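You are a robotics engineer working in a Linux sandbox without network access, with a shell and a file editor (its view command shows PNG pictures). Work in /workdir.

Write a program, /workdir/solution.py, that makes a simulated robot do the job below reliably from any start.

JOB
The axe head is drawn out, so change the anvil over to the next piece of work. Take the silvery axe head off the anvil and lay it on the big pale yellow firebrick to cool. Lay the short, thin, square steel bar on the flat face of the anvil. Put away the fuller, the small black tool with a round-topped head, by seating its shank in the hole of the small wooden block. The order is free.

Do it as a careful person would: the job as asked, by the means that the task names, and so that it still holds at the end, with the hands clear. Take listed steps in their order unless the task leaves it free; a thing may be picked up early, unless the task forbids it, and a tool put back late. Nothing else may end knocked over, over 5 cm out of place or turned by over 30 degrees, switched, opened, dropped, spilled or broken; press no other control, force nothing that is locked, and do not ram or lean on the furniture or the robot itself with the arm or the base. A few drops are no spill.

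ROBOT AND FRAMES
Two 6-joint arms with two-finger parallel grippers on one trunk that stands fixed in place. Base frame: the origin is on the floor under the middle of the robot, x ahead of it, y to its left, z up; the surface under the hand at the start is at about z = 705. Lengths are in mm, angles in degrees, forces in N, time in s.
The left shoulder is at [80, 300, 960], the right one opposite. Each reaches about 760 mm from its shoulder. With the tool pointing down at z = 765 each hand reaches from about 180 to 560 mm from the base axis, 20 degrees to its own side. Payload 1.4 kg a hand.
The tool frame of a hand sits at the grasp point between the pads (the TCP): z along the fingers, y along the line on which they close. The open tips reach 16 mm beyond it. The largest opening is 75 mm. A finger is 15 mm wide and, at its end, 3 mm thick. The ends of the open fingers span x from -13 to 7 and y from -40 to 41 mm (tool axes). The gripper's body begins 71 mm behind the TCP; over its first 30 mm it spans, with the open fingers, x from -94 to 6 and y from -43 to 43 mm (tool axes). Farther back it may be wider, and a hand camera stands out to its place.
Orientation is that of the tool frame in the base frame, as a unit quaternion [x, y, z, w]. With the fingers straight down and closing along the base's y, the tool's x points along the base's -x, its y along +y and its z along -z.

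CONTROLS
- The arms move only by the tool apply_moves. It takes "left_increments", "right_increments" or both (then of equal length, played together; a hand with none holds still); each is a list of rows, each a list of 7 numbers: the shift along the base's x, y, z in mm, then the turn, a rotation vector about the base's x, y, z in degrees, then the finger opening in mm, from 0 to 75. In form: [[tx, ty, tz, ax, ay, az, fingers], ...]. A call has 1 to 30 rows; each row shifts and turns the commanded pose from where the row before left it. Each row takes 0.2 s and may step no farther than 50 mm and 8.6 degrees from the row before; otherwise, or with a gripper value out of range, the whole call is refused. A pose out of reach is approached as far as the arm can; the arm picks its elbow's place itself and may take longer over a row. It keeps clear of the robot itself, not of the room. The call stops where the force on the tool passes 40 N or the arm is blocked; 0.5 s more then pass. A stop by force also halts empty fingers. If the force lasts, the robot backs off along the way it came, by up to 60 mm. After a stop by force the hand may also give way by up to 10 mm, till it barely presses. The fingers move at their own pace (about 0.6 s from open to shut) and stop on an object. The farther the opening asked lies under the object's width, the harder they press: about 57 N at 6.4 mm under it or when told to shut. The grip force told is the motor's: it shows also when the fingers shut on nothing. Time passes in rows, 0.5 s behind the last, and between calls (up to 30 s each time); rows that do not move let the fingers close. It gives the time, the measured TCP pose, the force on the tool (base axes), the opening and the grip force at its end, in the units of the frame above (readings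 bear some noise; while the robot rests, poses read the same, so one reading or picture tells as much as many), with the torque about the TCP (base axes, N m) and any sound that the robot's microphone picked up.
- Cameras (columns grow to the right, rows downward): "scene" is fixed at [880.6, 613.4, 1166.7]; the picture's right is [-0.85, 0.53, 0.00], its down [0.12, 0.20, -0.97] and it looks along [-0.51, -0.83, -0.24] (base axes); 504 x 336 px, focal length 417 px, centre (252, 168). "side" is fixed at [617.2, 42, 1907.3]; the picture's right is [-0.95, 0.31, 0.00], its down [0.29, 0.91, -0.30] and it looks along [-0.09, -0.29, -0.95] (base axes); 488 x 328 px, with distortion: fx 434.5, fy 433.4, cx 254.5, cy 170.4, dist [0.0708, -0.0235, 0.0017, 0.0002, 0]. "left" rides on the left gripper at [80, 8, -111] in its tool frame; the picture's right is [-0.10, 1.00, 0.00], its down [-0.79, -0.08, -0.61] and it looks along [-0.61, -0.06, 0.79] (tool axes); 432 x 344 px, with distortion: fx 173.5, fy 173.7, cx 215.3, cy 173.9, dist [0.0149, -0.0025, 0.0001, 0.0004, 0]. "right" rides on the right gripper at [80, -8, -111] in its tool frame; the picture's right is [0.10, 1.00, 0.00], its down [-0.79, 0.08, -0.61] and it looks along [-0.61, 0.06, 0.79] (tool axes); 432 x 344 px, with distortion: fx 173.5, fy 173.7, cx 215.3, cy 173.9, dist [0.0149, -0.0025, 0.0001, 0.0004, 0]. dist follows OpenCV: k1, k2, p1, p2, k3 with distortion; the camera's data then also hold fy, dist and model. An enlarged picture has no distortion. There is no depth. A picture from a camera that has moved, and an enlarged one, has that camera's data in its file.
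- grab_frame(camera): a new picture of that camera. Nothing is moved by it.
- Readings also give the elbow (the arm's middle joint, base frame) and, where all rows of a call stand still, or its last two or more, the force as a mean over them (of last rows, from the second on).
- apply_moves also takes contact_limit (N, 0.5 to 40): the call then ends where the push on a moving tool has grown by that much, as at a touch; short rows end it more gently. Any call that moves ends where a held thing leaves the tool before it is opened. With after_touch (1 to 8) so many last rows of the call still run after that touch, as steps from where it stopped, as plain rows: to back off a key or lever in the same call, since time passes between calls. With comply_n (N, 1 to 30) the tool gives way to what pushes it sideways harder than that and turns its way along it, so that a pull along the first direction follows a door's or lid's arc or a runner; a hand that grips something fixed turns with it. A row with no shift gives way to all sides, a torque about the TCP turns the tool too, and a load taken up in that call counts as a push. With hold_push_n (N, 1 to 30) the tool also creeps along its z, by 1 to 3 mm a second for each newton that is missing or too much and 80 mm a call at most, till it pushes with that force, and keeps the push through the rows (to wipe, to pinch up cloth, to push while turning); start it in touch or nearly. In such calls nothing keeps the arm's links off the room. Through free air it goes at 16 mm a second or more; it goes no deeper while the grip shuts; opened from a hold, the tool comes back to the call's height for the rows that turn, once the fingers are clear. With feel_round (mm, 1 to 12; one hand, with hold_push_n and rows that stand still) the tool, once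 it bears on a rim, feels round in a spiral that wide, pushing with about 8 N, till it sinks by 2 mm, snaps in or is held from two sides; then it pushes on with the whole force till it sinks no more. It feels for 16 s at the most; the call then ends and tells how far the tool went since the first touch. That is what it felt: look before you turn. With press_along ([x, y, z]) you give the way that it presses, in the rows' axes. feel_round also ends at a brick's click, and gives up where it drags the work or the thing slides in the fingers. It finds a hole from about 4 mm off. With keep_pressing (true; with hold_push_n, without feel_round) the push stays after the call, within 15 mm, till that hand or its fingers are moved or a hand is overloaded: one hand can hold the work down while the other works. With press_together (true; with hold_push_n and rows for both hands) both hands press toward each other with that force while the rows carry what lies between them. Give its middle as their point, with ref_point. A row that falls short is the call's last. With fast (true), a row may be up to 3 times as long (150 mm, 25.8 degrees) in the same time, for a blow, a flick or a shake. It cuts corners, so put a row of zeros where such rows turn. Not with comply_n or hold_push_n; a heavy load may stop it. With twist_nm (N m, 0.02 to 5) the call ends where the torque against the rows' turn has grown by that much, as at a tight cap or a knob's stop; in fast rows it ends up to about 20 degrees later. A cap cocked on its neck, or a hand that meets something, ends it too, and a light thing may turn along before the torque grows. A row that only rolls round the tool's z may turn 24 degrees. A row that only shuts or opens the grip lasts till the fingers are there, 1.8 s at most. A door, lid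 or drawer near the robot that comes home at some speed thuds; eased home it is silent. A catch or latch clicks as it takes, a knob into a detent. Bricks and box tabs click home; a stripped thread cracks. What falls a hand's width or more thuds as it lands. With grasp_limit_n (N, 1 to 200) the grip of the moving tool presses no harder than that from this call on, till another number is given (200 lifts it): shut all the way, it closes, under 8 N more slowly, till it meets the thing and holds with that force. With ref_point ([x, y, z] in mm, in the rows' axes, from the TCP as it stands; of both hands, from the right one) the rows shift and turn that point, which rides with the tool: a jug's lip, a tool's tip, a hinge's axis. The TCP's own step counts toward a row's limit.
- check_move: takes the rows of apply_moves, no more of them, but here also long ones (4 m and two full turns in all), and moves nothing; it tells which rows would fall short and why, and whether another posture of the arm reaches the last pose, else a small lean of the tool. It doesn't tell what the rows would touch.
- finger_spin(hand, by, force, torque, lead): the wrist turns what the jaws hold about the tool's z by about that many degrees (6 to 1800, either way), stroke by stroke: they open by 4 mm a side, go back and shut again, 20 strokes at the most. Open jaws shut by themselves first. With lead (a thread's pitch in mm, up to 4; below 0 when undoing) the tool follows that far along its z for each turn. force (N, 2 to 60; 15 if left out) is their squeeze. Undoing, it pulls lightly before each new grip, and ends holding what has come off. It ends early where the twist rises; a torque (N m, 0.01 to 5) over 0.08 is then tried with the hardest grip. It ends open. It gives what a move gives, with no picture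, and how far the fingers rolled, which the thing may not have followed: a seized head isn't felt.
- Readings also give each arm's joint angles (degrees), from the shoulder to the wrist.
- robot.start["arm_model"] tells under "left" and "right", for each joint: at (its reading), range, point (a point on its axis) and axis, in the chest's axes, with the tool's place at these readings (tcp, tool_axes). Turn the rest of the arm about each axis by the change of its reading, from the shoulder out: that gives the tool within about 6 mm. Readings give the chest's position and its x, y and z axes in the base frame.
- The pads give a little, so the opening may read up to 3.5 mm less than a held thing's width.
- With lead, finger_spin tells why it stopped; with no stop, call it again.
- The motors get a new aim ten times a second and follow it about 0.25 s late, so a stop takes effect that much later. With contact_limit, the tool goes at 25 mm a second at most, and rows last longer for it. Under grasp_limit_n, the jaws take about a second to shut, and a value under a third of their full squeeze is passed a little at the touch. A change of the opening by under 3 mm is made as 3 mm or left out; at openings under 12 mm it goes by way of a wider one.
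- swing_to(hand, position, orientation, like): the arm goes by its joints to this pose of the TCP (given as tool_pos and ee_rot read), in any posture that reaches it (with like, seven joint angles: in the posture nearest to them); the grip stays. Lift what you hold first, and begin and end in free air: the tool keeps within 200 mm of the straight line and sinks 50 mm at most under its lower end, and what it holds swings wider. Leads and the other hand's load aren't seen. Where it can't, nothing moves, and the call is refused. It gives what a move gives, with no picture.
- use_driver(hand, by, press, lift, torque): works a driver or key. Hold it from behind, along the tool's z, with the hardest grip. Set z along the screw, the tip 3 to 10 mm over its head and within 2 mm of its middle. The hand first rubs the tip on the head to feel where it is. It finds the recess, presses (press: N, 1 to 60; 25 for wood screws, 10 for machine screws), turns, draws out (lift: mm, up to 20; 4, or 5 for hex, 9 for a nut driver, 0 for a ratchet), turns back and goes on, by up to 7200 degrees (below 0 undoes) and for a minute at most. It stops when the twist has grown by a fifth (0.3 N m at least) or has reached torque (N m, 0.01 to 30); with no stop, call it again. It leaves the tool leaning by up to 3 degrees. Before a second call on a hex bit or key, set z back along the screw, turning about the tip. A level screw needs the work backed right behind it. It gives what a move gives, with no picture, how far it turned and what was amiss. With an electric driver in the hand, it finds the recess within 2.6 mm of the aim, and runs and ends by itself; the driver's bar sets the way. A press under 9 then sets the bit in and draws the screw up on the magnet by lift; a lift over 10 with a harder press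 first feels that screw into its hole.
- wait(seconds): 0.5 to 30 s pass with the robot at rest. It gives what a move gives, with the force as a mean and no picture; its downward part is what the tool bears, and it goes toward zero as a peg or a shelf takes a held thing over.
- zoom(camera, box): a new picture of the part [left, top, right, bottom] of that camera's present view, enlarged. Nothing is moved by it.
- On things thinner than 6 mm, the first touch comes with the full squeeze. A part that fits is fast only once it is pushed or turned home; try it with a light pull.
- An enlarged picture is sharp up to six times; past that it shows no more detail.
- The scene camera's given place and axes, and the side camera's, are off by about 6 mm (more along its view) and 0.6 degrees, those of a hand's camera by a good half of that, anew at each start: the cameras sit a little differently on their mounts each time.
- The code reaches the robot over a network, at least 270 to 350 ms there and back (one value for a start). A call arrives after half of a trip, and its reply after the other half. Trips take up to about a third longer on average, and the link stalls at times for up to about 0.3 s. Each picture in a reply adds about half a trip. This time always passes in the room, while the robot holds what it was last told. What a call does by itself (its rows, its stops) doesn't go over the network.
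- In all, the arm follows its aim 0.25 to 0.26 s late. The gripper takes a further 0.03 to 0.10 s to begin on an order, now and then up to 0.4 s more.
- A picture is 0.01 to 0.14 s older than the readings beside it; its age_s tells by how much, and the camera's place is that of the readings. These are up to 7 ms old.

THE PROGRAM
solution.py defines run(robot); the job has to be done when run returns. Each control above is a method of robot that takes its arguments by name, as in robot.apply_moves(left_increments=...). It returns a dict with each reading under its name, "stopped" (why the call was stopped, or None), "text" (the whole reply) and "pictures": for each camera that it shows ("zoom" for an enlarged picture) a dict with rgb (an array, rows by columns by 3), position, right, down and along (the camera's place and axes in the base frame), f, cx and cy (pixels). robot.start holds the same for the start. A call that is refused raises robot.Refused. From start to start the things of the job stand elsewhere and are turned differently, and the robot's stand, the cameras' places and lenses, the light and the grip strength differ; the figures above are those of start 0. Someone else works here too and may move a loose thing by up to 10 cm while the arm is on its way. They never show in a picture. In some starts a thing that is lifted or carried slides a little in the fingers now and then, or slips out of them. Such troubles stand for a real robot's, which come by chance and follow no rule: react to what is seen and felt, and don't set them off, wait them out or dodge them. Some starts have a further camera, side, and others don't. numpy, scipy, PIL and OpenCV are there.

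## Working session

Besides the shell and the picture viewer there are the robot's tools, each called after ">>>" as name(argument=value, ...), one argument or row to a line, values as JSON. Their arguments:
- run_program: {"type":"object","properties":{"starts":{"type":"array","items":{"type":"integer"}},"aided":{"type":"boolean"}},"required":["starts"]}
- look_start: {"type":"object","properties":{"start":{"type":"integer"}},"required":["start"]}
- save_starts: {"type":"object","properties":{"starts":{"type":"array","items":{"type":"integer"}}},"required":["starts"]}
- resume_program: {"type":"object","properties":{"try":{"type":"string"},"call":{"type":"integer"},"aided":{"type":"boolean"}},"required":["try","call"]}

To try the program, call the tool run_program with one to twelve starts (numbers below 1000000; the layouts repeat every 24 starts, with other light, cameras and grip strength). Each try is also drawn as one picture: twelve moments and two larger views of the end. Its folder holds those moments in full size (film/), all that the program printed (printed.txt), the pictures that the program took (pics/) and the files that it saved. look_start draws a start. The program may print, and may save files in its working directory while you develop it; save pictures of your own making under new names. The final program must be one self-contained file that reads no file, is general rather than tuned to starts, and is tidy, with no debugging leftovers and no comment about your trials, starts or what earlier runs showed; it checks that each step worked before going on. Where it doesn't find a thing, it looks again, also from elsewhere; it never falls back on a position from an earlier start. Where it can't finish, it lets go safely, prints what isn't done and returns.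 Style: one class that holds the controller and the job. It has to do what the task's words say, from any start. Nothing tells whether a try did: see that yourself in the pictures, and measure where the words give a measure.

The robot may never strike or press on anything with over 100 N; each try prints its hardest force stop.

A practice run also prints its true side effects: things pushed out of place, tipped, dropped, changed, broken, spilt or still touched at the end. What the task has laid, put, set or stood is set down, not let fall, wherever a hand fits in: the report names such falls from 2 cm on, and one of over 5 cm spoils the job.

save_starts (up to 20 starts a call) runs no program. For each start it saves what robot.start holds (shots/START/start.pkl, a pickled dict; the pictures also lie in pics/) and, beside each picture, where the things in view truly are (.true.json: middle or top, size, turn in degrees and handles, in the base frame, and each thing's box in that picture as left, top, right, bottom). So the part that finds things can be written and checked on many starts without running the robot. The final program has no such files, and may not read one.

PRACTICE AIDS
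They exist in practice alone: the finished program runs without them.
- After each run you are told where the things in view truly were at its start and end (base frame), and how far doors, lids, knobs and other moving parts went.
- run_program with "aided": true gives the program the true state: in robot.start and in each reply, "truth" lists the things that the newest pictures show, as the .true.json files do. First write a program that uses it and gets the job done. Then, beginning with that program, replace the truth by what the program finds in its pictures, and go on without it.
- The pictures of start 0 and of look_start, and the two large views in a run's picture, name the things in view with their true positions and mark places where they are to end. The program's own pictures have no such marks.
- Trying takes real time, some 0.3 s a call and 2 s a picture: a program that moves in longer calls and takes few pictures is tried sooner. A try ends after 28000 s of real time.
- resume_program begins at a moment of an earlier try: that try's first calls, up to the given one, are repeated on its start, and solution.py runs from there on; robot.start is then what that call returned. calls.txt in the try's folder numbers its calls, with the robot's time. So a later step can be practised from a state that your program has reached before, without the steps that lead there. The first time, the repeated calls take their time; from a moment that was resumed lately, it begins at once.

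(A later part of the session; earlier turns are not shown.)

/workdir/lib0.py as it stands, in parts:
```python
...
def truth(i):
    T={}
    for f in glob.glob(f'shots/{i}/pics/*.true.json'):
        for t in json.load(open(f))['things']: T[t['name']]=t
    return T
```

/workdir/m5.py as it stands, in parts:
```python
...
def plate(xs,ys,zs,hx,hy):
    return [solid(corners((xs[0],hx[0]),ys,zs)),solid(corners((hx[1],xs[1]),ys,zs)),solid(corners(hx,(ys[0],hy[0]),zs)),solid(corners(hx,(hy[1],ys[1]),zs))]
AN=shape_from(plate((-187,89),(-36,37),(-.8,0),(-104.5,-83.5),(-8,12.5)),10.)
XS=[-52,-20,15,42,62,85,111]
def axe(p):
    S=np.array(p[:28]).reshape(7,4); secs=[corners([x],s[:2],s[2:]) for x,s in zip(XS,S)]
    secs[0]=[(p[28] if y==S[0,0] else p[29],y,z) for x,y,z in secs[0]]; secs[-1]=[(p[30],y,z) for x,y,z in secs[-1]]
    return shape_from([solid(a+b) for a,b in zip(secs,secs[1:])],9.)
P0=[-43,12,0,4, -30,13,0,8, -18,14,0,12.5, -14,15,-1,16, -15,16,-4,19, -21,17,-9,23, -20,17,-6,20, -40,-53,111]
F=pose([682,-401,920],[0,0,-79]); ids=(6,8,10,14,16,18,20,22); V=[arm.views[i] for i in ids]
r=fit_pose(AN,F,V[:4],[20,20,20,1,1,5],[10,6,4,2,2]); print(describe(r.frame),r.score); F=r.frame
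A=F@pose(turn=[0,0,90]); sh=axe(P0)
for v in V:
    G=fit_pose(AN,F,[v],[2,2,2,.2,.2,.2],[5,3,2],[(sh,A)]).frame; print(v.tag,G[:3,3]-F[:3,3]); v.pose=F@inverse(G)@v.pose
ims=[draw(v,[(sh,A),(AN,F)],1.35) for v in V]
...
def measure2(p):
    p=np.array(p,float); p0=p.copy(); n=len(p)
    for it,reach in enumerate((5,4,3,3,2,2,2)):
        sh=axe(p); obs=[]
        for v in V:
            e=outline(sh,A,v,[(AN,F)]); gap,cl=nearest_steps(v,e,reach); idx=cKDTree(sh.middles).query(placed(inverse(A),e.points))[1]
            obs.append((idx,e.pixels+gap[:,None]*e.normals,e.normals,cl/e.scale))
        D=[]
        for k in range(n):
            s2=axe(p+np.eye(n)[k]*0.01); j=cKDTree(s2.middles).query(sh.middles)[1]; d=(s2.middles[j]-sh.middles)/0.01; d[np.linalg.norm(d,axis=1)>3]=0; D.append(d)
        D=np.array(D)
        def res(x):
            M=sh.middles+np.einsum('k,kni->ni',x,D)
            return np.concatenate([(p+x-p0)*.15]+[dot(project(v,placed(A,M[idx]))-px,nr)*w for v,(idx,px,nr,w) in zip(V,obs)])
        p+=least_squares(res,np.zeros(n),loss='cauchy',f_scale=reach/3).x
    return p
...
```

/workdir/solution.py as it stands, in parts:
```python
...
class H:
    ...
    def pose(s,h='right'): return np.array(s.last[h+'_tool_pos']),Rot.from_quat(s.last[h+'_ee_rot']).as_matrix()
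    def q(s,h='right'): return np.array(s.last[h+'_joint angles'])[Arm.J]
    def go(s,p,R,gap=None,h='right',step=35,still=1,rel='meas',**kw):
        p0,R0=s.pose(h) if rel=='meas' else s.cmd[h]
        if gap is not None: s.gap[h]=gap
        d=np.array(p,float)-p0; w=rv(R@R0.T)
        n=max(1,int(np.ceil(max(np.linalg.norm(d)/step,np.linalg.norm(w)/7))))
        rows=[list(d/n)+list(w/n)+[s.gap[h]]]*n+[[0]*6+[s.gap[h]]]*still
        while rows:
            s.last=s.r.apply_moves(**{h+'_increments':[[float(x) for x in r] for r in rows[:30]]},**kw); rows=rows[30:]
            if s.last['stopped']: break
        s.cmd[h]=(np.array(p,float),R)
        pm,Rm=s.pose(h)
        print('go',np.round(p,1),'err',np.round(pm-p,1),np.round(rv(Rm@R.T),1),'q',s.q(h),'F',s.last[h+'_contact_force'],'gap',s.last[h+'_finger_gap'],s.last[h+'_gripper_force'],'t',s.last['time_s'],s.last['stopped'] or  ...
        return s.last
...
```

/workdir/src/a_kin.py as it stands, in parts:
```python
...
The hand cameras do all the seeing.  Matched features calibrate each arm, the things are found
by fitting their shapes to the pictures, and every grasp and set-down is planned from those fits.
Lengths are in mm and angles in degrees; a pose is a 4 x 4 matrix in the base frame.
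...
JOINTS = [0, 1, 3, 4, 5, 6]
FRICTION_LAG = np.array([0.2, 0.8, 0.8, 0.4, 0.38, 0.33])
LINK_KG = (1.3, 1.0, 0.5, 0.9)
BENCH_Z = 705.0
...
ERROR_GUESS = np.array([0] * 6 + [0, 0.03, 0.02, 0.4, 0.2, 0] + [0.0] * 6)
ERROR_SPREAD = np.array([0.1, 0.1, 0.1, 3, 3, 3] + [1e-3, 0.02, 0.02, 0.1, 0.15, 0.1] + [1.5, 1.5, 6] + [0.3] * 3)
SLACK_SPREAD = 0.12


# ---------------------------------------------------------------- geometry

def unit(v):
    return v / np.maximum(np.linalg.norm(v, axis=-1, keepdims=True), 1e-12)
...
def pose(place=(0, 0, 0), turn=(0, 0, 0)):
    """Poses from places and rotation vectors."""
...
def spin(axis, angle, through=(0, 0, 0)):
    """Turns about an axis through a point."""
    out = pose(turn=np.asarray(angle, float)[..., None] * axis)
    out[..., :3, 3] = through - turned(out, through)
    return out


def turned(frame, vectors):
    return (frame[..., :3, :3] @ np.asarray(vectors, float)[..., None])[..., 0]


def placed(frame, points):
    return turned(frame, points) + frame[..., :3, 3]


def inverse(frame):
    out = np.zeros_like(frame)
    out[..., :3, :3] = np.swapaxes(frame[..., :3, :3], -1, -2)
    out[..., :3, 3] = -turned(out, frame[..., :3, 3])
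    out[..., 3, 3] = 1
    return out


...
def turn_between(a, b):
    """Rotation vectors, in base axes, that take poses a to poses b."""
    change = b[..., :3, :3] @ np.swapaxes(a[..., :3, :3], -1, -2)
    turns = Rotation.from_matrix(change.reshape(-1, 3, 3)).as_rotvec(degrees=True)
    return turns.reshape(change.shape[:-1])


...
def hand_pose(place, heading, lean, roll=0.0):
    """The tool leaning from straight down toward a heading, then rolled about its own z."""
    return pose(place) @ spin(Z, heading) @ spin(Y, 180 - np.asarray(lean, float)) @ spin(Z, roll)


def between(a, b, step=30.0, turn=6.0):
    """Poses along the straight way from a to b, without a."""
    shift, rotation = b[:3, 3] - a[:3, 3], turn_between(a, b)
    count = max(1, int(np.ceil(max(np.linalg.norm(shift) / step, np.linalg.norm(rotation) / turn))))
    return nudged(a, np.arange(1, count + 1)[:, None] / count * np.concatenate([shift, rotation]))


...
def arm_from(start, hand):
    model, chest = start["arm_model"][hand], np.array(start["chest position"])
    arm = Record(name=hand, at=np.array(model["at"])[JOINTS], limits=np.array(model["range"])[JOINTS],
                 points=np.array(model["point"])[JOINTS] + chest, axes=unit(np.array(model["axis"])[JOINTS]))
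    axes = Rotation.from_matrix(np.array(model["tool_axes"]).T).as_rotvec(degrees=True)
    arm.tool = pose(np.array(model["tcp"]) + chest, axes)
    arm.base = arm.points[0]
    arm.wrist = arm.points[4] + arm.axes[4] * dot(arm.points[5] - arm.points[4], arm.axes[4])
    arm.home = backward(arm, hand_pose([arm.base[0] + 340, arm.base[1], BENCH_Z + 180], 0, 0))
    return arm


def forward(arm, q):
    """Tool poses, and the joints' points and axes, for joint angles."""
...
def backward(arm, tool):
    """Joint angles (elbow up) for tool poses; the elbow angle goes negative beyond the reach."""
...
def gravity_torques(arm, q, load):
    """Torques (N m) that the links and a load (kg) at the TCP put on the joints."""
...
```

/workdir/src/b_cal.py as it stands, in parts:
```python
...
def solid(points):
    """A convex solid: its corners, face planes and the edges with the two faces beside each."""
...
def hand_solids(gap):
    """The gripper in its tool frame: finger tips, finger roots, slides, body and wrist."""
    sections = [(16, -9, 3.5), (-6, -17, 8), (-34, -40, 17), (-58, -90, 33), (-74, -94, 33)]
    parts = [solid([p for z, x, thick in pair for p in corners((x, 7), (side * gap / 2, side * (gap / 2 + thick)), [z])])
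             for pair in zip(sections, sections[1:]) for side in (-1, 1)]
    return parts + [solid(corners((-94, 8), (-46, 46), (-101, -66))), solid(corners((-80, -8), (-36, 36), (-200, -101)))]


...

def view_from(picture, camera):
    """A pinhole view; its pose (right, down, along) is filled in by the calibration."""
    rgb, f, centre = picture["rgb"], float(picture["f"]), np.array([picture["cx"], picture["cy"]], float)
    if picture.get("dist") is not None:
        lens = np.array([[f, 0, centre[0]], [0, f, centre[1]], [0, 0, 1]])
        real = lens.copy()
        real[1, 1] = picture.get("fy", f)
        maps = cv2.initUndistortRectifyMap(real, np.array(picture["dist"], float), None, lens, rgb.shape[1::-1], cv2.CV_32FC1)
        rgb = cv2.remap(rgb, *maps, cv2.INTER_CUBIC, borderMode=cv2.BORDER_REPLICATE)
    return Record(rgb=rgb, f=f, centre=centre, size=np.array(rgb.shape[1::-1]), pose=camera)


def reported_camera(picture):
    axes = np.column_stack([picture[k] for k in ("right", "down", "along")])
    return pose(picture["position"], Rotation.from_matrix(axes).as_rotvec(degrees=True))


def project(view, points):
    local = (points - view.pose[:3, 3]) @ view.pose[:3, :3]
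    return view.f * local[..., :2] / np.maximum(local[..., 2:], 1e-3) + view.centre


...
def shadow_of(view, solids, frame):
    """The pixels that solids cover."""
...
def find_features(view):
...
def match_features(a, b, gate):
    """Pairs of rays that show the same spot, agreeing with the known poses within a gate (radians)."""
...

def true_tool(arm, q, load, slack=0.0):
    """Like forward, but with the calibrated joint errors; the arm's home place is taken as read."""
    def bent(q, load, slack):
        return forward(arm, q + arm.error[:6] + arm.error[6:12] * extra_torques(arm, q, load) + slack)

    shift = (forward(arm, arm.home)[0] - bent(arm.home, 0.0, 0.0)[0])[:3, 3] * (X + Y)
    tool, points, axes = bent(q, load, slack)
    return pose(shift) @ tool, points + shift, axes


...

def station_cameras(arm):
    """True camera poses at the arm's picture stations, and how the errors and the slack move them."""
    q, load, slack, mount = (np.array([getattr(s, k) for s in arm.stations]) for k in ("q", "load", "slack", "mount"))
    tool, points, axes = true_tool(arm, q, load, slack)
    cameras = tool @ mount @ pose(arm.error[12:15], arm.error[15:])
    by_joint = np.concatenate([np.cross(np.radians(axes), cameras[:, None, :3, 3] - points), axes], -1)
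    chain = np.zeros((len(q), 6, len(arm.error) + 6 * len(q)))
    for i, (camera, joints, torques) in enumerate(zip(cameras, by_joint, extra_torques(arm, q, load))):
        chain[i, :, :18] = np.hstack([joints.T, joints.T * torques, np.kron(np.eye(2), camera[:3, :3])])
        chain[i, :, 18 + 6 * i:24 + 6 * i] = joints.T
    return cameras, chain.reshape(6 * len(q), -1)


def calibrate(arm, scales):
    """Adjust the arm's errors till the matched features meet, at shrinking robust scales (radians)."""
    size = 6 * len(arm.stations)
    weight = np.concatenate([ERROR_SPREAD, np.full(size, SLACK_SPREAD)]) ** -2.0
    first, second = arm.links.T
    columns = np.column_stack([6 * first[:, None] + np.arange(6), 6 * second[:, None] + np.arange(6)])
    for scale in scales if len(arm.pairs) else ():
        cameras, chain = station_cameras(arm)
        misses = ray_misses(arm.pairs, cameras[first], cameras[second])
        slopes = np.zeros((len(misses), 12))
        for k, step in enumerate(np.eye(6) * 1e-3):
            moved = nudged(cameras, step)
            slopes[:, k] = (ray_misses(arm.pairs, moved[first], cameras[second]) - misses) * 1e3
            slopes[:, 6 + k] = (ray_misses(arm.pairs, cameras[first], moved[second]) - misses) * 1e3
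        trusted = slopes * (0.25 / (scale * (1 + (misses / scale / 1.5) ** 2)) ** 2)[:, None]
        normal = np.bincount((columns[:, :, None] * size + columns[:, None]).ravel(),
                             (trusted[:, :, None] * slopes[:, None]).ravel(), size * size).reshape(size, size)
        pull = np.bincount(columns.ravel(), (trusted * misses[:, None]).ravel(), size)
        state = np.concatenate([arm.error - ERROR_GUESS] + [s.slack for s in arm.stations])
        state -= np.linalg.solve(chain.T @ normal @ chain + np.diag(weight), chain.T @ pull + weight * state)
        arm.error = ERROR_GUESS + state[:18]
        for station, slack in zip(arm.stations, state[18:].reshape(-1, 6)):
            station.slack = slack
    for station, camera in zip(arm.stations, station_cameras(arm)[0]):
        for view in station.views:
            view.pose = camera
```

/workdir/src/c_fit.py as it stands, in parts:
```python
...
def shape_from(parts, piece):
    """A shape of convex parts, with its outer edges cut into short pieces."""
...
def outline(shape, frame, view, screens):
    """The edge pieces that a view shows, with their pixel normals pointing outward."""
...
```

View /workdir/pics/a.png

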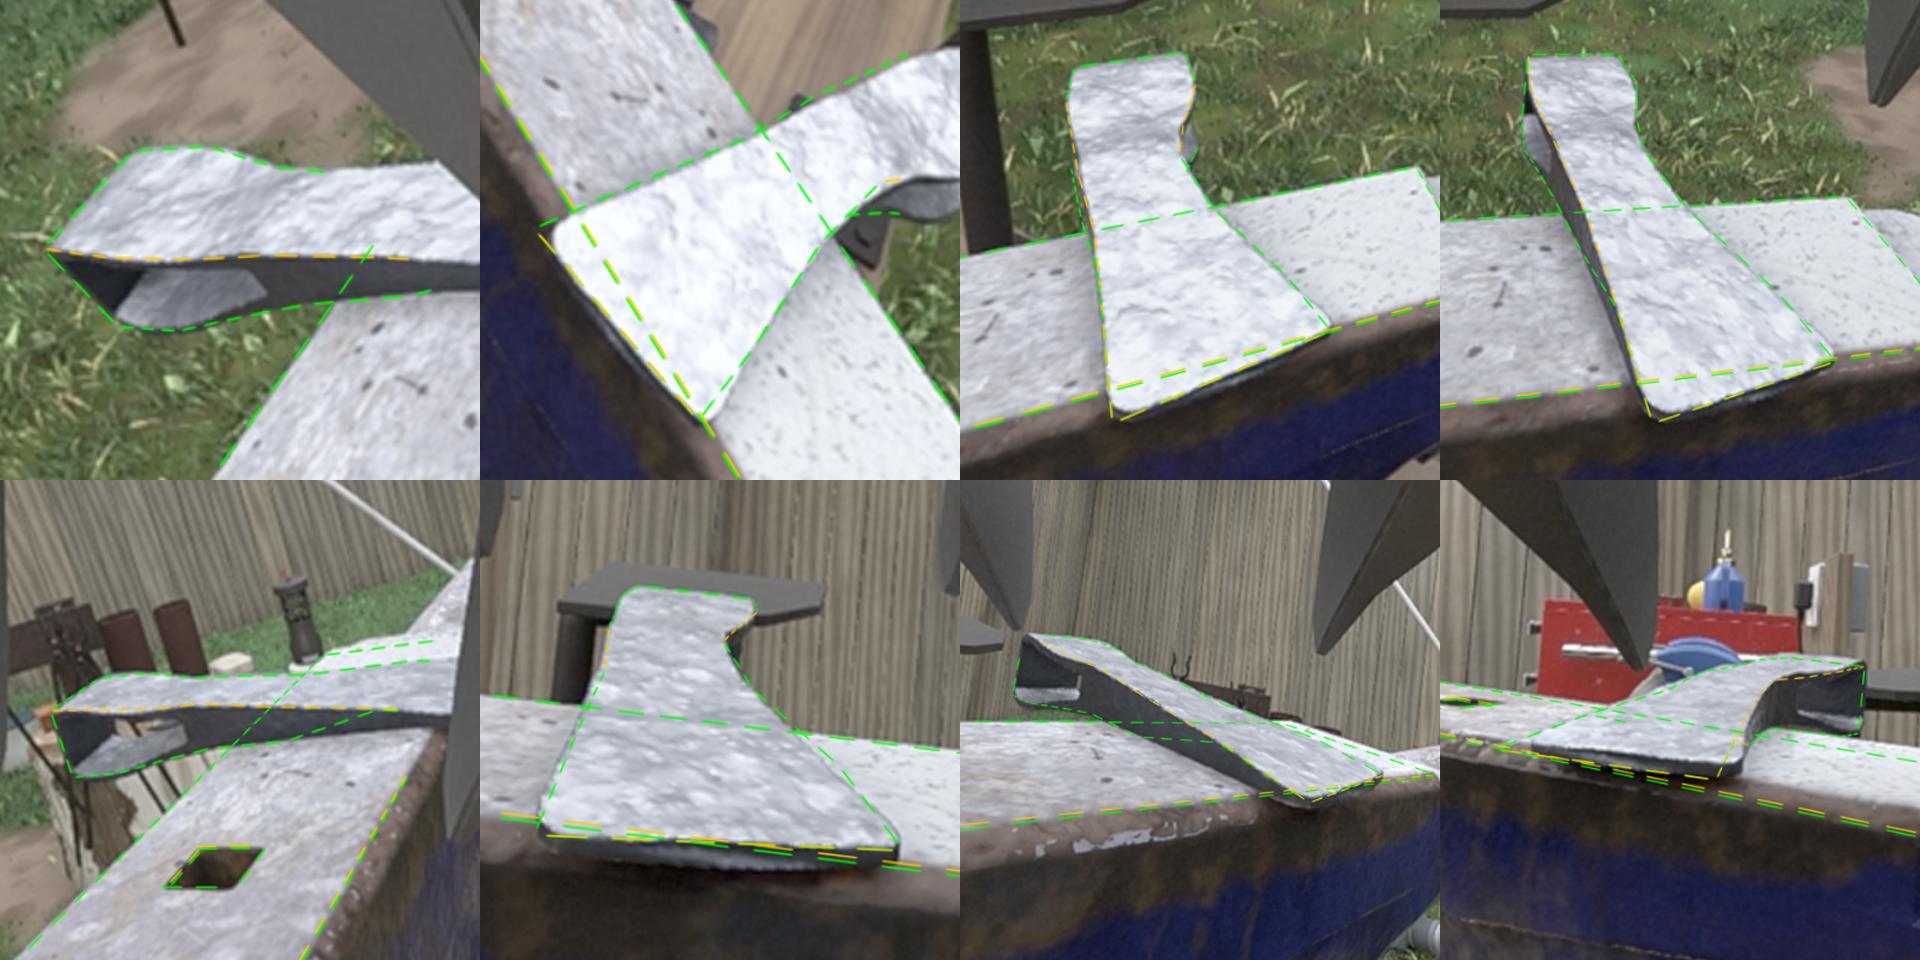

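```bash
cd /workdir && python3 - <<'EOF'
s=open('m5.py').read()
s=s.replace("AN=shape_from(plate((-187,89),(-36,37),(-.8,0),(-104.5,-83.5),(-8,12.5)),10.)","""def ring(outer,inner,zs): return [solid([(*p,z) for p in (outer[i-1],outer[i],inner[i-1],inner[i]) for z in zs]) for i in range(4)]
AN=shape_from(ring([(-187,-39),(89,-33),(89,37),(-187,37)],[(-104.5,-8),(-83.5,-8),(-83.5,12.5),(-104.5,12.5)],(-.8,0)),10.)""")
s=s.replace("(p+x-p0)*.15","(p+x-p0)*np.where(np.isin(np.arange(n),(2,6,10,14)),8,.15)").replace("P0=[-43,12,0,4, -30,13,0,8, -18,14,0,12.5, -14,15,-1,16, -15,16,-4,19, -21,17,-9,23, -20,17,-6,20, -40,-53,111]","P0=[-43,11,0.5,4, -34,12,0.5,9, -19,13,0.5,13.5, -12,16,0.5,18, -15,18,-2,19, -20,20,-6,22, -19,17,-6,22, -40,-53,109]").replace("[(sh,A)]).frame","[(sh,A)]).frame").replace("F,V[:4],[20,20,20,1,1,5],[10,6,4,2,2])","F,V[:4],[20,20,20,1,1,5],[10,6,4,2,2],[(axe(P0),F@pose(turn=[0,0,90]))])").replace("outline(sh,A,v,[(AN,F)])","outline(sh,A,v,[])")
open('m5.py','w').write(s)
EOF
python3 m5.py
```

```text
[ 681.14 -400.84  916.93] yaw -78.6 tilt 0.4 0.8175506142837156
ax0z [-0.55  0.06  0.61]
ax1z [-1.61  0.54  1.37]
ax2z [ 0.66  0.31 -0.53]
ax4z [ 0.35 -0.17 -0.26]
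ax5z [-1.08  0.25  0.7 ]
ax6z [-0.04 -0.74  0.25]
ax7z [-1.29 -0.5   0.47]
ax8z [-1.55  1.23  1.18]
[[-43.4   9.9   4.4   4.4]
 [-36.6  10.9   0.5   7.8]
 [-20.5  12.    0.5  12.9]
 [-12.6  15.6   0.5  17.8]
 [-15.2  16.7   0.9  17.7]
 [-21.4  18.8  -5.3  19.9]
 [-20.4  16.2  -7.7  21.4]] [-40.92 -52.85 110.38]
```

View /workdir/pics/a.png

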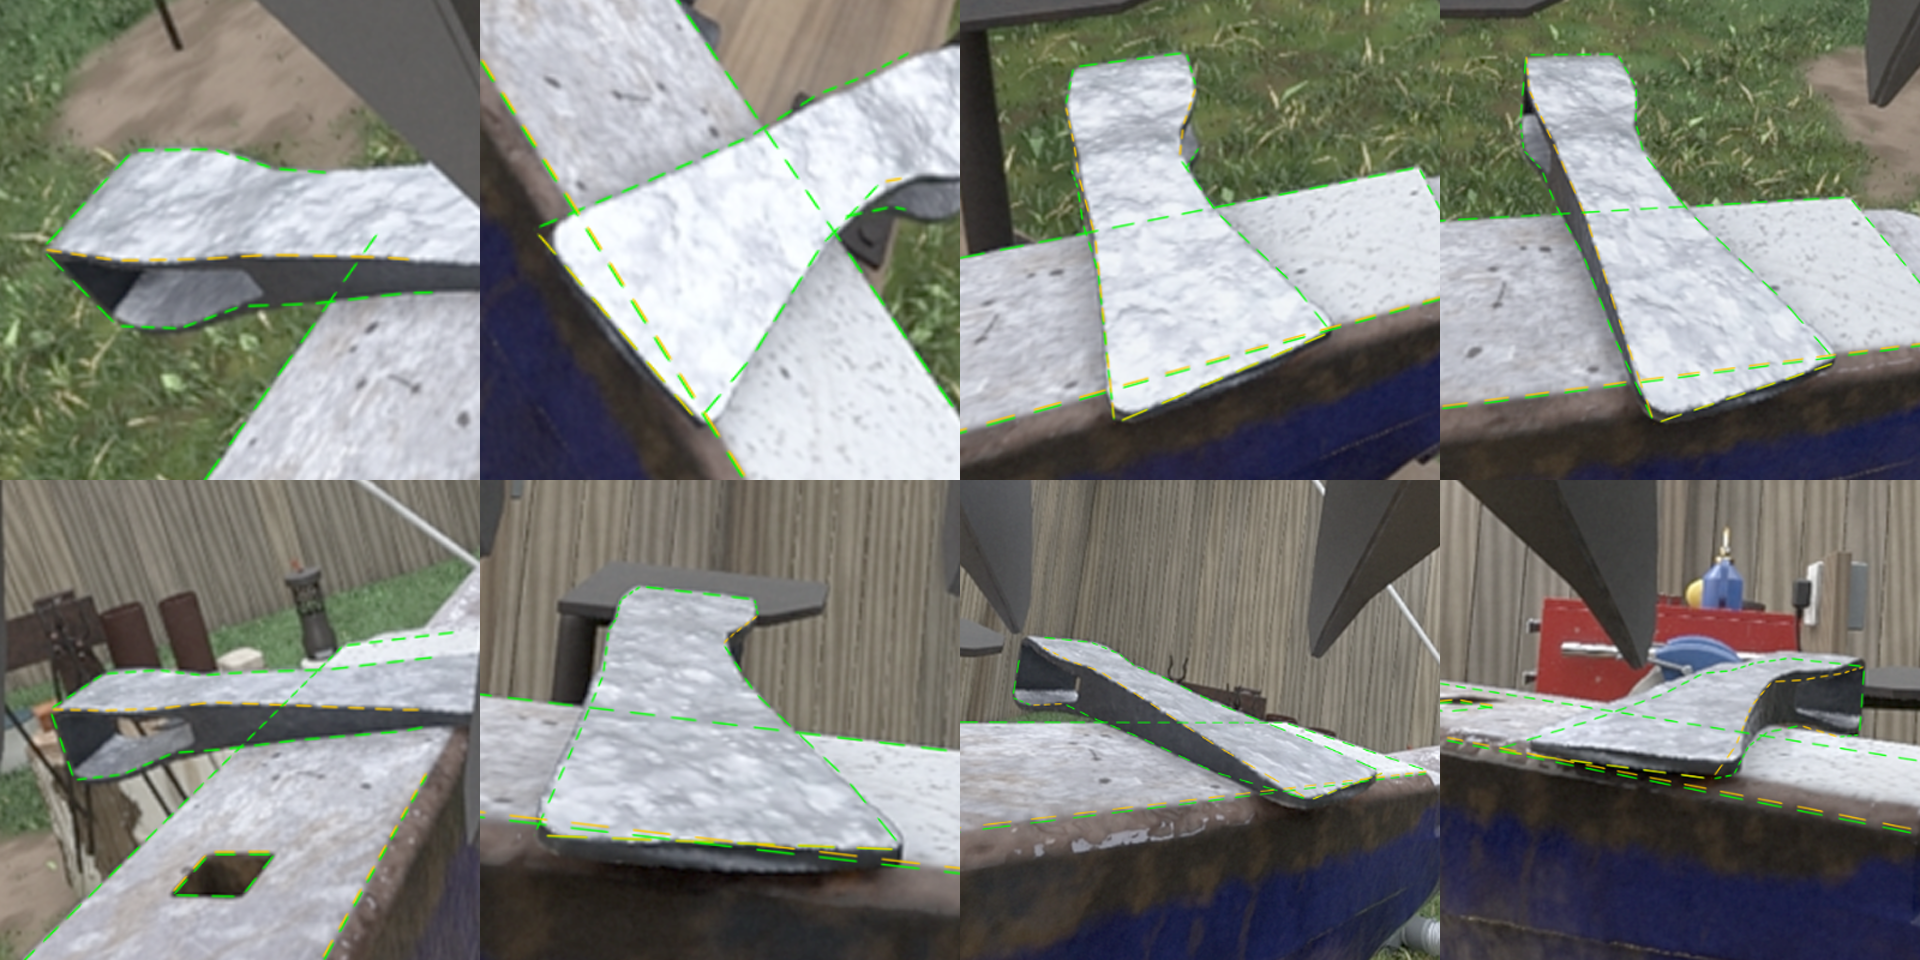

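```bash
cd /workdir && python3 - <<'EOF'
s=open('src/b_cal.py').read()
i=s.index('def true_tool'); j=s.index('def station_cameras')
s=s[:i]+'''def corrected(arm):
    """The arm with its calibrated joint offsets; its home place is taken to be as read."""
    actual = Record(at=arm.at - arm.error[:6], points=arm.points, axes=arm.axes, tool=arm.tool)
    shift = (forward(arm, arm.home)[0] - forward(actual, arm.home)[0])[:3, 3] * (X + Y)
    actual.points, actual.wrist, actual.tool = arm.points + shift, arm.wrist + shift, pose(shift) @ arm.tool
    return actual


def extra_torques(arm, q, load):
    return gravity_torques(arm, q, load) - gravity_torques(arm, arm.home, 0.0)


def sag(arm, q, load):
    return arm.error[6:12] * extra_torques(arm, q, load)


'''+s[j:]
s=s.replace("tool, points, axes = true_tool(arm, q, load, slack)","tool, points, axes = forward(corrected(arm), q + sag(arm, q, load) + slack)")
s=s.replace('''    for station, camera in zip(arm.stations, station_cameras(arm)[0]):''','''    arm.actual = corrected(arm)
    for station, camera in zip(arm.stations, station_cameras(arm)[0]):''')
s=s.replace('''    return Record(rgb=rgb, f=f, centre=centre, size=np.array(rgb.shape[1::-1]), pose=camera)''','''    return Record(rgb=rgb, tone=np.log(rgb.astype(np.float32) + 12), f=f, centre=centre, pose=camera)''')
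s=s.replace('''def view_from(picture, camera):
    """A pinhole view; its pose (right, down, along) is filled in by the calibration."""''','''def view_from(picture, camera):
    """A pinhole view from a camera pose whose axes are the picture's right, down and along."""''')
open('src/b_cal.py','w').write(s)
s=open('src/a_kin.py').read()
s=s.replace('''LINK_KG =''','''JOINT_GIVE = np.array([0.7, 0.7, 0.7, 1.4, 5.7, 5.7])  # degrees per N m
LINK_KG =''')
open('src/a_kin.py','w').write(s)
EOF
cat > src/g_job.py <<'EOF'


# ---------------------------------------------------------------- the controller and the job

class AnvilChange:
    def __init__(self, robot):
        self.robot = robot
        self.arms = [arm_from(robot.start, hand) for hand in ("right", "left")]
        self.note(robot.start)
        for arm in self.arms:
            arm.error, arm.stations, arm.station, arm.held, arm.load = ERROR_GUESS.copy(), [], None, None, 0.0
            arm.pairs, arm.links = np.zeros((0, 2, 3)), np.zeros((0, 2), int)
            arm.actual, arm.aim, arm.opening = corrected(arm), arm.read, 75.0
            arm.lag, arm.trim = np.zeros(6), np.zeros(6)
            arm.picture = robot.start["pictures"][arm.name]
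            arm.mount = inverse(arm.read) @ reported_camera(arm.picture)
            arm.calibrated = False

    # ------------------------------------------------------------ moving

    def note(self, reply):
        for arm in self.arms:
            arm.q = np.array(reply[arm.name + "_joint angles"])[JOINTS]
            arm.read = forward(arm, arm.q)[0]
            arm.gap = reply[arm.name + "_finger_gap"]

    def joints(self, arm):
        """The joint angles as they are, for the calibrated arm."""
        return arm.q + sag(arm, arm.q, arm.load)

    def tool(self, arm):
        return forward(arm.actual, self.joints(arm))[0]

    def send(self, arm, aims, rest=1, **options):
        """Play commanded poses, one to a row, and rest; tells whether they ran to the end."""
        rows = []
        for aim in aims:
            for step in between(arm.aim, aim, 48, 8.4):
                rows.append([*(step - arm.aim)[:3, 3], *turn_between(arm.aim, step), arm.opening])
                arm.aim = step
        rows = np.array(rows + [[0] * 6 + [arm.opening]] * rest, float).tolist()
        arm.station = None
        for first in range(0, len(rows), 30):
            reply = self.robot.apply_moves(**{arm.name + "_increments": rows[first:first + 30]}, **options)
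            self.note(reply)
            if reply["stopped"]:
                arm.aim, arm.lag = arm.read, np.zeros(6)
                return False
        return True

    def droop(self, arm, q):
        return JOINT_GIVE * (gravity_torques(arm, q, arm.load) - gravity_torques(arm, q, 0.0))

    def follow(self, arm, path, free=True, **options):
        """Follow joint angles, leading each joint by its friction and by what the load pulls it down."""
        path = path - sag(arm, path, arm.load)
        leads = []
        for change in np.diff(path, axis=0, prepend=arm.q[None]):
            arm.lag = np.clip(arm.lag + 6 * change, -FRICTION_LAG, FRICTION_LAG)
            leads.append(arm.lag)
        wanted = path + leads + arm.trim - self.droop(arm, path)
        done = self.send(arm, forward(arm, wanted)[0], **options)
        if done and free:
            arm.trim = arm.trim + np.clip(path[-1] - arm.q, -1.5, 1.5)
        return done

    def glide(self, arm, corners_, pace):
        """Joint angles through some corners, easing in and out, at about a pace (mm a row)."""
        knots = np.array([self.joints(arm), *corners_])
        lengths = np.maximum(np.linalg.norm(np.diff(knots, axis=0) * [9, 9, 7, 5, 5, 4], axis=1), 1e-6)
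        marks = np.concatenate([[0], np.cumsum(lengths)])
        count = int(marks[-1] / pace * 1.4) + 2
        share = (1 - np.cos(np.linspace(0, np.pi, count + 1)[1:])) / 2
        return np.column_stack([np.interp(share * marks[-1], marks, joint) for joint in knots.T])

    def slide(self, arm, goal, pace=8.0, **options):
        """Move the tool in a straight line."""
        poses = between(self.tool(arm), goal, 10, 3)
        return self.follow(arm, self.glide(arm, backward(arm.actual, poses), pace), **options)

    def settle(self, arm, goal, within=1.5):
        """Bring the tool to a pose in free air, correcting by the readings."""
        for _ in range(4):
            if not self.slide(arm, goal):
                return False
            if np.linalg.norm((self.tool(arm) - goal)[:3, 3]) < within:
                break
        return True

    # ------------------------------------------------------------ looking

    def snap(self, arm, box):
        """A picture with the arm at rest."""
        for _ in range(4):
            reply = self.robot.zoom(camera=arm.name, box=box) if box else self.robot.grab_frame(camera=arm.name)
            picture, = reply["pictures"].values()
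            if np.linalg.norm(placed(arm.read, arm.mount[:3, 3]) - picture["position"]) < 1.5:
                break
            self.note(self.robot.wait(seconds=0.6))
            arm.station = None
        return picture

    def look(self, arm, at=None, width=None):
        """Take a picture, enlarged to show a width around a place if one is given, and calibrate on it."""
        mount, box = arm.mount @ pose(arm.error[12:15], arm.error[15:]), None
        if at is not None:
            wide = view_from(arm.picture, self.tool(arm) @ mount)
            size = np.array(wide.rgb.shape[1::-1])
            depth = max(placed(inverse(wide.pose), at)[2], 50)
            half = size / 2 * np.clip(width * wide.f / depth / size[1], 1 / 6, 1)
            middle = np.clip(project(wide, at), half, size - half)
            box = [int(v) for v in (*(middle - half), *(middle + half))]
        picture = self.snap(arm, box)
        if arm.station is None:
            arm.station = Record(q=arm.q, load=arm.load, slack=np.zeros(6), views=[],
                                 mount=inverse(arm.read) @ reported_camera(picture))
            arm.stations.append(arm.station)
        view = view_from(picture, self.tool(arm) @ mount)
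        covered = shadow_of(view, hand_solids(arm.gap), self.tool(arm))
        view.clear = 1 - cv2.dilate(covered, np.ones((2 * int(view.f * 0.015) + 1,) * 2)).astype(np.float32)
        view.rays, view.marks = find_features(view)
        for index, station in enumerate(arm.stations[:-1]):
            for other in station.views:
                pairs = match_features(other, view, 0.015 if arm.calibrated else 0.1)
                arm.pairs = np.concatenate([arm.pairs, pairs])
                arm.links = np.concatenate([arm.links, np.tile([index, len(arm.stations) - 1], (len(pairs), 1))])
        arm.station.views.append(view)
        if arm.calibrated:
            calibrate(arm, (0.004, 0.002, 0.0015))
        return view

    def perch(self, arm, heading, radius, height, lean, roll=0):
        """A pose high over the bench; heading and roll count toward the robot's middle."""
        inward = -np.sign(arm.base[1])
        place = [*(arm.base + turned(spin(Z, heading * inward), radius * X))[:2], BENCH_Z + height]
        return hand_pose(place, heading * inward, lean, roll * inward)

    def survey(self, arm):
        """Look over the bench from above, and calibrate the arm on what is seen."""
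        self.slide(arm, pose(Z * max(BENCH_Z + 290 - arm.read[2, 3], 0)) @ self.tool(arm), 30)
        for stand in SURVEY:
            self.follow(arm, self.glide(arm, [backward(arm.actual, self.perch(arm, *stand))], 40))
            self.look(arm)
        calibrate(arm, (0.04, 0.02, 0.01, 0.006, 0.004, 0.003, 0.002, 0.002, 0.0015, 0.0015))
        arm.calibrated = True
EOF
python3 - <<'EOF'
s=open('/workdir/src/a_kin.py').read()
s=s.replace('''SLACK_SPREAD = 0.12
''','''SLACK_SPREAD = 0.12

# Where a hand looks over the bench from: heading, radius, height, lean and roll.
SURVEY = [(-32, 360, 360, 20, 0), (-20, 400, 290, 0, 0), (-14, 470, 370, 34, -55), (-4, 440, 330, 24, 60),
          (8, 340, 380, 22, 0), (24, 380, 290, 0, -30), (38, 440, 320, 28, 10)]
''')
open('/workdir/src/a_kin.py','w').write(s)
EOF
cat > dev.py <<'EOF'


# ---- development tail
import pickle, time
np.set_printoptions(precision=1, suppress=True, linewidth=200)
class Spy:
    def __init__(s, robot):
        s.r = robot; s.start = robot.start; s.Refused = robot.Refused; s.calls = []; s.truth = {t['name']: t for t in robot.start.get('truth', [])}
    def __getattr__(s, name):
        def call(**k):
            r = getattr(s.r, name)(**k)
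            for t in r.get('truth', []): s.truth[t['name']] = t
            s.calls.append((name, k, {a: b for a, b in r.items() if a not in ('truth',)}, dict(s.truth)))
            if r.get('stopped'): print('   STOP', len(s.calls), r['stopped'])
            return r
        return call
    def save(s, extra=None): pickle.dump({'start': s.start, 'calls': s.calls, 'extra': extra}, open('log.pkl', 'wb'))
EOF
cat > exp4.py <<'EOF'
def run(robot):
    spy=Spy(robot); job=AnvilChange(spy); R,L=job.arms; out={}
    def go(arm,T):
        job.follow(arm,job.glide(arm,[backward(arm.actual,T)],40)); print('go',(job.tool(arm)-T)[:3,3],'trim',arm.trim,'q',arm.q)
    def tag(v,t): v.tag=t; v.truth=dict(spy.truth); return v
    def P(n): t=spy.truth[n]; return np.array(t.get('centre',t.get('top')))
    job.slide(L,pose([0,0,110])@job.tool(L),30); go(L,job.perch(L,-15,300,350,10))
    t0=time.process_time(); job.survey(R); print('survey',time.process_time()-t0,R.error)
    for s in R.stations: tag(s.views[0],'survey')
    out['e0']=R.error.copy()
    tag(job.look(R,P('bottom fuller'),200),'fuller')
    go(R,job.perch(R,15,400,300,20)); tag(job.look(R,P('bottom fuller'),200),'fuller')
    go(R,job.perch(R,-5,460,330,33)); tag(job.look(R,P('anvil face'),330),'anvil')
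    go(R,job.perch(R,-25,400,290,10)); tag(job.look(R,P('short square bar'),280),'bar');  tag(job.look(R,P('hole in the wooden block'),200),'block')
    for k in range(3):
        T=pose(np.random.default_rng(k).normal(size=3)*15)@job.tool(R)
        for j in range(3): job.slide(R,T); print('slide',(job.tool(R)-T)[:3,3],turn_between(T,job.tool(R)),R.trim)
    go(R,job.perch(R,-15,300,350,10))
    job.survey(L); print('survey',L.error)
    for s in L.stations: tag(s.views[0],'survey')
    f=P('bottom fuller')
    go(L,hand_pose(f+[-60,50,70],-35,30)); job.look(L).tag='near0'; job.robot.wait(seconds=1.5); tag(job.look(L),'near'); tag(job.look(L,P('bottom fuller'),170),'fuller2')
    go(L,hand_pose(f+[-110,-30,150],0,25)); tag(job.look(L,P('bottom fuller'),170),'fuller2')
    print('end',R.error,L.error,spy.truth['bottom fuller'])
    for a in job.arms:
        for s in a.stations:
            for v in s.views: del v.tone, v.marks; v.clear=np.uint8(v.clear)
    pickle.dump(job.arms,open('arms.pkl','wb'))
    pickle.dump([c[:2]+({k:v for k,v in c[2].items() if k!='pictures'},) for c in spy.calls],open('calls.pkl','wb'))
EOF
cat src/[a-g]_*.py dev.py exp4.py > solution.py && python3 -c "import solution" && echo ok
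```

```text
ok
```

>>> run_program(
  starts=[1,2],
  aided=true,
)

```text
start 1: the program ran to its end; ended at 118 s after 57 calls; force stops 0; side effects: none; picture: runs/008_start1/film.png
truly, at the start (base frame, mm): axe head forging middle [712.0, -335.0, 926.0], turned -169.0 degrees; yellow firebrick middle [495.0, -141.0, 737.0], turned -135.0 degrees; short square bar middle [580.0, -453.0, 711.0], turned -45.0 degrees; anvil face top [682.0, -331.0, 920.0], turned -79.0 degrees; bottom fuller middle [537.0, 85.0, 740.0], turned -90.0 degrees; hole in the wooden block top [460.0, -389.0, 714.0], turned -135.0 degrees; lid middle [385.0, -470.0, 781.0], turned -135.0 degrees; borax tub middle [385.0, -470.0, 744.0], turned -135.0 degrees; cross-pein hammer middle [665.0, 396.0, 721.0], turned -135.0 degrees; oil tin lid middle [477.0, -598.0, 910.0], turned -135.0 degrees; quench oil tin middle [477.0, -598.0, 800.0], turned -135.0 degrees; ball-pein hammer middle [154.0, -115.0, 717.0], turned -135.0 degrees; forge door middle [166.0, -661.0, 887.0], turned to 0.0 degrees (shut 0.0, open 100.0)
truly, at the end (base frame, mm): axe head forging middle [712.0, -335.0, 926.0], turned -169.0 degrees; yellow firebrick middle [495.0, -141.0, 737.0], turned -135.0 degrees; short square bar middle [580.0, -453.0, 711.0], turned -45.0 degrees; anvil face top [682.0, -331.0, 920.0], turned -79.0 degrees; bottom fuller middle [537.0, 85.0, 740.0], turned -90.0 degrees; hole in the wooden block top [460.0, -389.0, 714.0], turned -135.0 degrees; oil tin lid middle [477.0, -598.0, 910.0], turned -135.0 degrees; lid middle [385.0, -470.0, 781.0], turned -135.0 degrees; cross-pein hammer middle [665.0, 396.0, 721.0], turned -135.0 degrees; borax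 tub middle [385.0, -470.0, 744.0], turned -135.0 degrees; forge door middle [166.0, -661.0, 887.0], turned to 0.0 degrees (shut 0.0, open 100.0); quench oil tin middle [477.0, -598.0, 800.0], turned -135.0 degrees
truly, parts that move: forge door turns from 0 (shut) to 100 (open) degrees: 0 at the start, 0 to 0 on the way, 0 at the end
go [-1.  -0.5 -1.4] trim [ 0.1 -0.  -0.3  0.3  0.2 -0.3] q [-15.1   8.8  77.3  83.8  89.8   0.2]
survey 1.074367138 [-0.   0.   0.   3.7  0.4  3.9  0.   0.   0.   0.4  0.2  0.   0.3 -0.  -1.7  0.1  0.1  0.1]
go [-14.2 -13.    9.5] trim [ 4.  10.7 -9.8  7.   2.3 -1.6] q [14.4 10.  86.3 56.8 89.2 -4.4]
go [-6.7 -6.4 -2.6] trim [  5.   12.2 -11.3   8.5   2.6  -1. ] q [-5.9 15.3 79.2 46.8 89.3 -4.4]
go [-5.  -8.8  1.5] trim [  5.7  12.8 -11.8   8.8   1.1   0.5] q [-26.3  26.1  67.7  71.9  91.   -6.5]
slide [-0.7  0.6 -0.9] [-0.1 -0.1 -0. ] [  5.6  13.2 -12.6   9.4   1.1   0.4]
slide [-0.8 -0.3 -1.1] [ 0.2  0.  -0.2] [  5.8  13.3 -13.1   9.6   1.3   0.4]
slide [ 0.8  1.  -0. ] [0.2 0.  0.3] [  5.7  13.1 -12.8   9.4   1.5   0.6]
slide [-1.6 -0.5 -1.9] [-0.4  0.5  0.2] [  5.6  13.3 -13.5   9.7   0.9   0.7]
slide [-0.7  0.8  1.7] [ 0.1 -0.  -0.5] [  5.6  13.4 -13.2   9.3   1.    0.2]
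slide [-1.2  0.2 -4.5] [0.4 0.4 0.3] [  5.7  13.4 -14.3   9.8   1.2   0.6]
slide [3.1 1.  3.7] [-0.2 -0.9 -0.3] [  5.4  13.5 -13.6   9.8   1.3   0.1]
slide [-2.8  0.8 -4.1] [0.4 0.9 0.2] [  5.5  13.4 -14.4   9.7   1.3   0.3]
slide [ 4.3 -1.3  3.5] [-0.6 -1.1 -0. ] [  5.4  13.4 -13.6  10.2   1.2   0.2]
go [-2.6 -6.4 23.9] trim [  6.8  11.9 -12.1   8.7   1.6   1.1] q [-16.9   8.5  71.5  87.1  89.1  -5.2]
survey [ 0.   0.   0.   1.1 -1.   0.4  0.   0.   0.   0.4  0.2 -0.   1.2 -0.6  1.9  0.2  0.1 -0.1]
go [-22.2  14.7   1.3] trim [  3.9  10.2 -10.4   7.    3.2  -2.3] q [ 19.   25.5 118.1   2.7  81.5 -12.9]
go [-28.4   6.8   5.1] trim [  2.4  11.7 -11.9   8.5   1.7  -3.2] q [ 41.9  21.8  99.6  36.2 114.7  34.7]
end [-0.   0.   0.   3.7  0.4  3.9  0.   0.   0.   0.4  0.2  0.   0.3  0.2 -2.4  0.   0.1  0.1] [ 0.   0.   0.   1.  -1.   0.4  0.   0.   0.   0.4  0.2 -0.   1.2 -0.6  1.7  0.2  0.1 -0.1] {'name': 'bottom fuller', 'centre': [537.0, 85.0, 740.0], 'size': [40.0, 44.0, 70.0], 'yaw': -90.0, 'tilt': 0, 'foot_top_z': [705.0, 775.0]}

start 2: the program ran to its end; ended at 118 s after 57 calls; force stops 0; side effects: none; picture: runs/008_start2/film.png
truly, at the start (base frame, mm): axe head forging middle [712.0, -406.0, 926.0], turned -169.0 degrees; yellow firebrick middle [495.0, -212.0, 737.0], turned -135.0 degrees; short square bar middle [580.0, -523.0, 711.0], turned -45.0 degrees; anvil face top [682.0, -401.0, 920.0], turned -79.0 degrees; bottom fuller middle [537.0, 14.0, 740.0], turned -90.0 degrees; hole in the wooden block top [460.0, -460.0, 714.0], turned -135.0 degrees; forge door middle [166.0, -732.0, 887.0], turned to 0.0 degrees (shut 0.0, open 100.0); lid middle [385.0, -541.0, 781.0], turned -135.0 degrees; cross-pein hammer middle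 [665.0, 326.0, 721.0], turned -135.0 degrees; borax tub middle [385.0, -541.0, 744.0], turned -135.0 degrees; beeswax tin middle [-99.0, -495.0, 716.0], turned -135.0 degrees; ball-pein hammer middle [154.0, -186.0, 717.0], turned -135.0 degrees; oil tin lid middle [477.0, -668.0, 910.0], turned -135.0 degrees; quench oil tin middle [477.0, -668.0, 800.0], turned -135.0 degrees; wax brush middle [-172.0, -557.0, 711.0], turned -50.0 degrees
truly, at the end (base frame, mm): axe head forging middle [712.0, -406.0, 926.0], turned -169.0 degrees; yellow firebrick middle [495.0, -212.0, 737.0], turned -135.0 degrees; short square bar middle [580.0, -523.0, 711.0], turned -45.0 degrees; anvil face top [682.0, -401.0, 920.0], turned -79.0 degrees; bottom fuller middle [537.0, 14.0, 740.0], turned -90.0 degrees; hole in the wooden block top [460.0, -460.0, 714.0], turned -135.0 degrees; lid middle [385.0, -541.0, 781.0], turned -135.0 degrees; cross-pein hammer middle [665.0, 326.0, 721.0], turned -135.0 degrees; oil tin lid middle [477.0, -668.0, 910.0], turned -135.0 degrees; borax tub middle [385.0, -541.0, 744.0], turned -135.0 degrees; quench oil tin middle [477.0, -668.0, 800.0], turned -135.0 degrees; forge door middle [166.0, -732.0, 887.0], turned to 0.0 degrees (shut 0.0, open 100.0)
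truly, parts that move: forge door turns from 0 (shut) to 100 (open) degrees: 0 at the start, 0 to 0 on the way, 0 at the end; vice screw bar turns from 0 (shut) to 200 (open) degrees: 0 at the start, 0 to 0 on the way, 0 at the end; vice jaw slides from 0 (shut) to 80 (open) mm: 0 at the start, 0 to 0 on the way, 0 at the end
go [-1.1 -1.1 -2.1] trim [ 0.1 -0.1 -0.3  0.1  0.4 -0.1] q [-15.1   8.9  77.3  83.9  89.6   0.1]
survey 1.09839684 [-0.   0.   0.   0.8 -2.  -1.3  0.   0.   0.   0.4  0.2 -0.   1.4  0.5  2.5  0.1  0.3  0.1]
go [-18.5 -14.8  12.8] trim [  3.7  10.  -10.    7.4   1.3  -1.3] q [14.7 11.4 83.9 60.3 92.5  0.4]
go [-11.5  -5.3   1.5] trim [  4.8  11.5 -11.5   8.9   2.4  -1.2] q [-5.5 16.6 76.7 50.5 91.4  1.7]
go [-9.6 -9.   5.1] trim [  5.5  13.  -13.    9.2   0.9   0.3] q [-25.3  27.5  64.7  76.3  94.1  -0.2]
slide [-1.4  0.4  0.8] [-0.5 -0.1  0.4] [  5.4  13.7 -14.    9.8   0.5   0.7]
slide [-1.   0.6 -0.2] [-0.   0.   0.1] [  5.4  14.1 -14.6  10.    0.5   0.8]
slide [-0.9  0.6 -0.8] [0.  0.1 0.1] [  5.3  14.3 -15.1  10.2   0.5   0.8]
slide [ 0.1 -0.6 -3.5] [-0.1  0.4 -0.3] [  5.3  14.1 -15.7  10.6   0.2   0.6]
slide [0.5 0.6 4.7] [ 0.1 -0.3  0. ] [  5.3  14.1 -14.4   9.7   0.5   0.5]
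slide [-1.3 -0.3 -3. ] [0.  0.1 0.3] [  5.4  14.5 -15.8  10.6   0.5   0.9]
slide [ 1.4  0.5 -1.7] [ 0.1 -0.2 -0.3] [  5.3  14.5 -16.2  11.1   0.7   0.5]
slide [-0.6 -1.4  1.8] [-0.6  0.3 -0.1] [  5.3  14.3 -15.5  10.6   0.    0.5]
slide [-0.7  1.1 -2.1] [0.6 0.3 0.3] [  5.3  14.1 -15.7  10.4   0.4   0.8]
go [ 13.  -17.9  13.5] trim [  6.8  12.6 -14.2   8.9   0.    1.4] q [-16.6  13.3  68.1  87.6  92.5   1.3]
survey [ 0.   0.   0.   4.4 -1.4  1.8  0.   0.   0.   0.4  0.2 -0.   0.2 -0.6 -3.4  0.1 -0.  -0.1]
go [-29.3  12.3  -4. ] trim [ 2.4 10.1 -9.8  6.5  1.8 -3.3] q [ 31.1  28.3 115.4  -2.1  88.9  -4.3]
go [-29.8  17.5  -1.7] trim [  0.9  11.6 -11.3   8.    0.3  -4.1] q [ 49.7  29.7  89.3  38.  117.7  41.3]
end [ 0.   0.   0.   0.7 -2.  -1.2  0.   0.   0.   0.4  0.2 -0.   1.8  0.9  1.  -0.   0.3  0.1] [ 0.  -0.  -0.   4.4 -1.3  1.9  0.   0.   0.   0.4  0.2 -0.   0.1 -0.6 -2.8  0.2 -0.1 -0.1] {'name': 'bottom fuller', 'centre': [537.0, 14.0, 740.0], 'size': [40.0, 44.0, 70.0], 'yaw': -90.0, 'tilt': 0, 'foot_top_z': [705.0, 775.0]}
```

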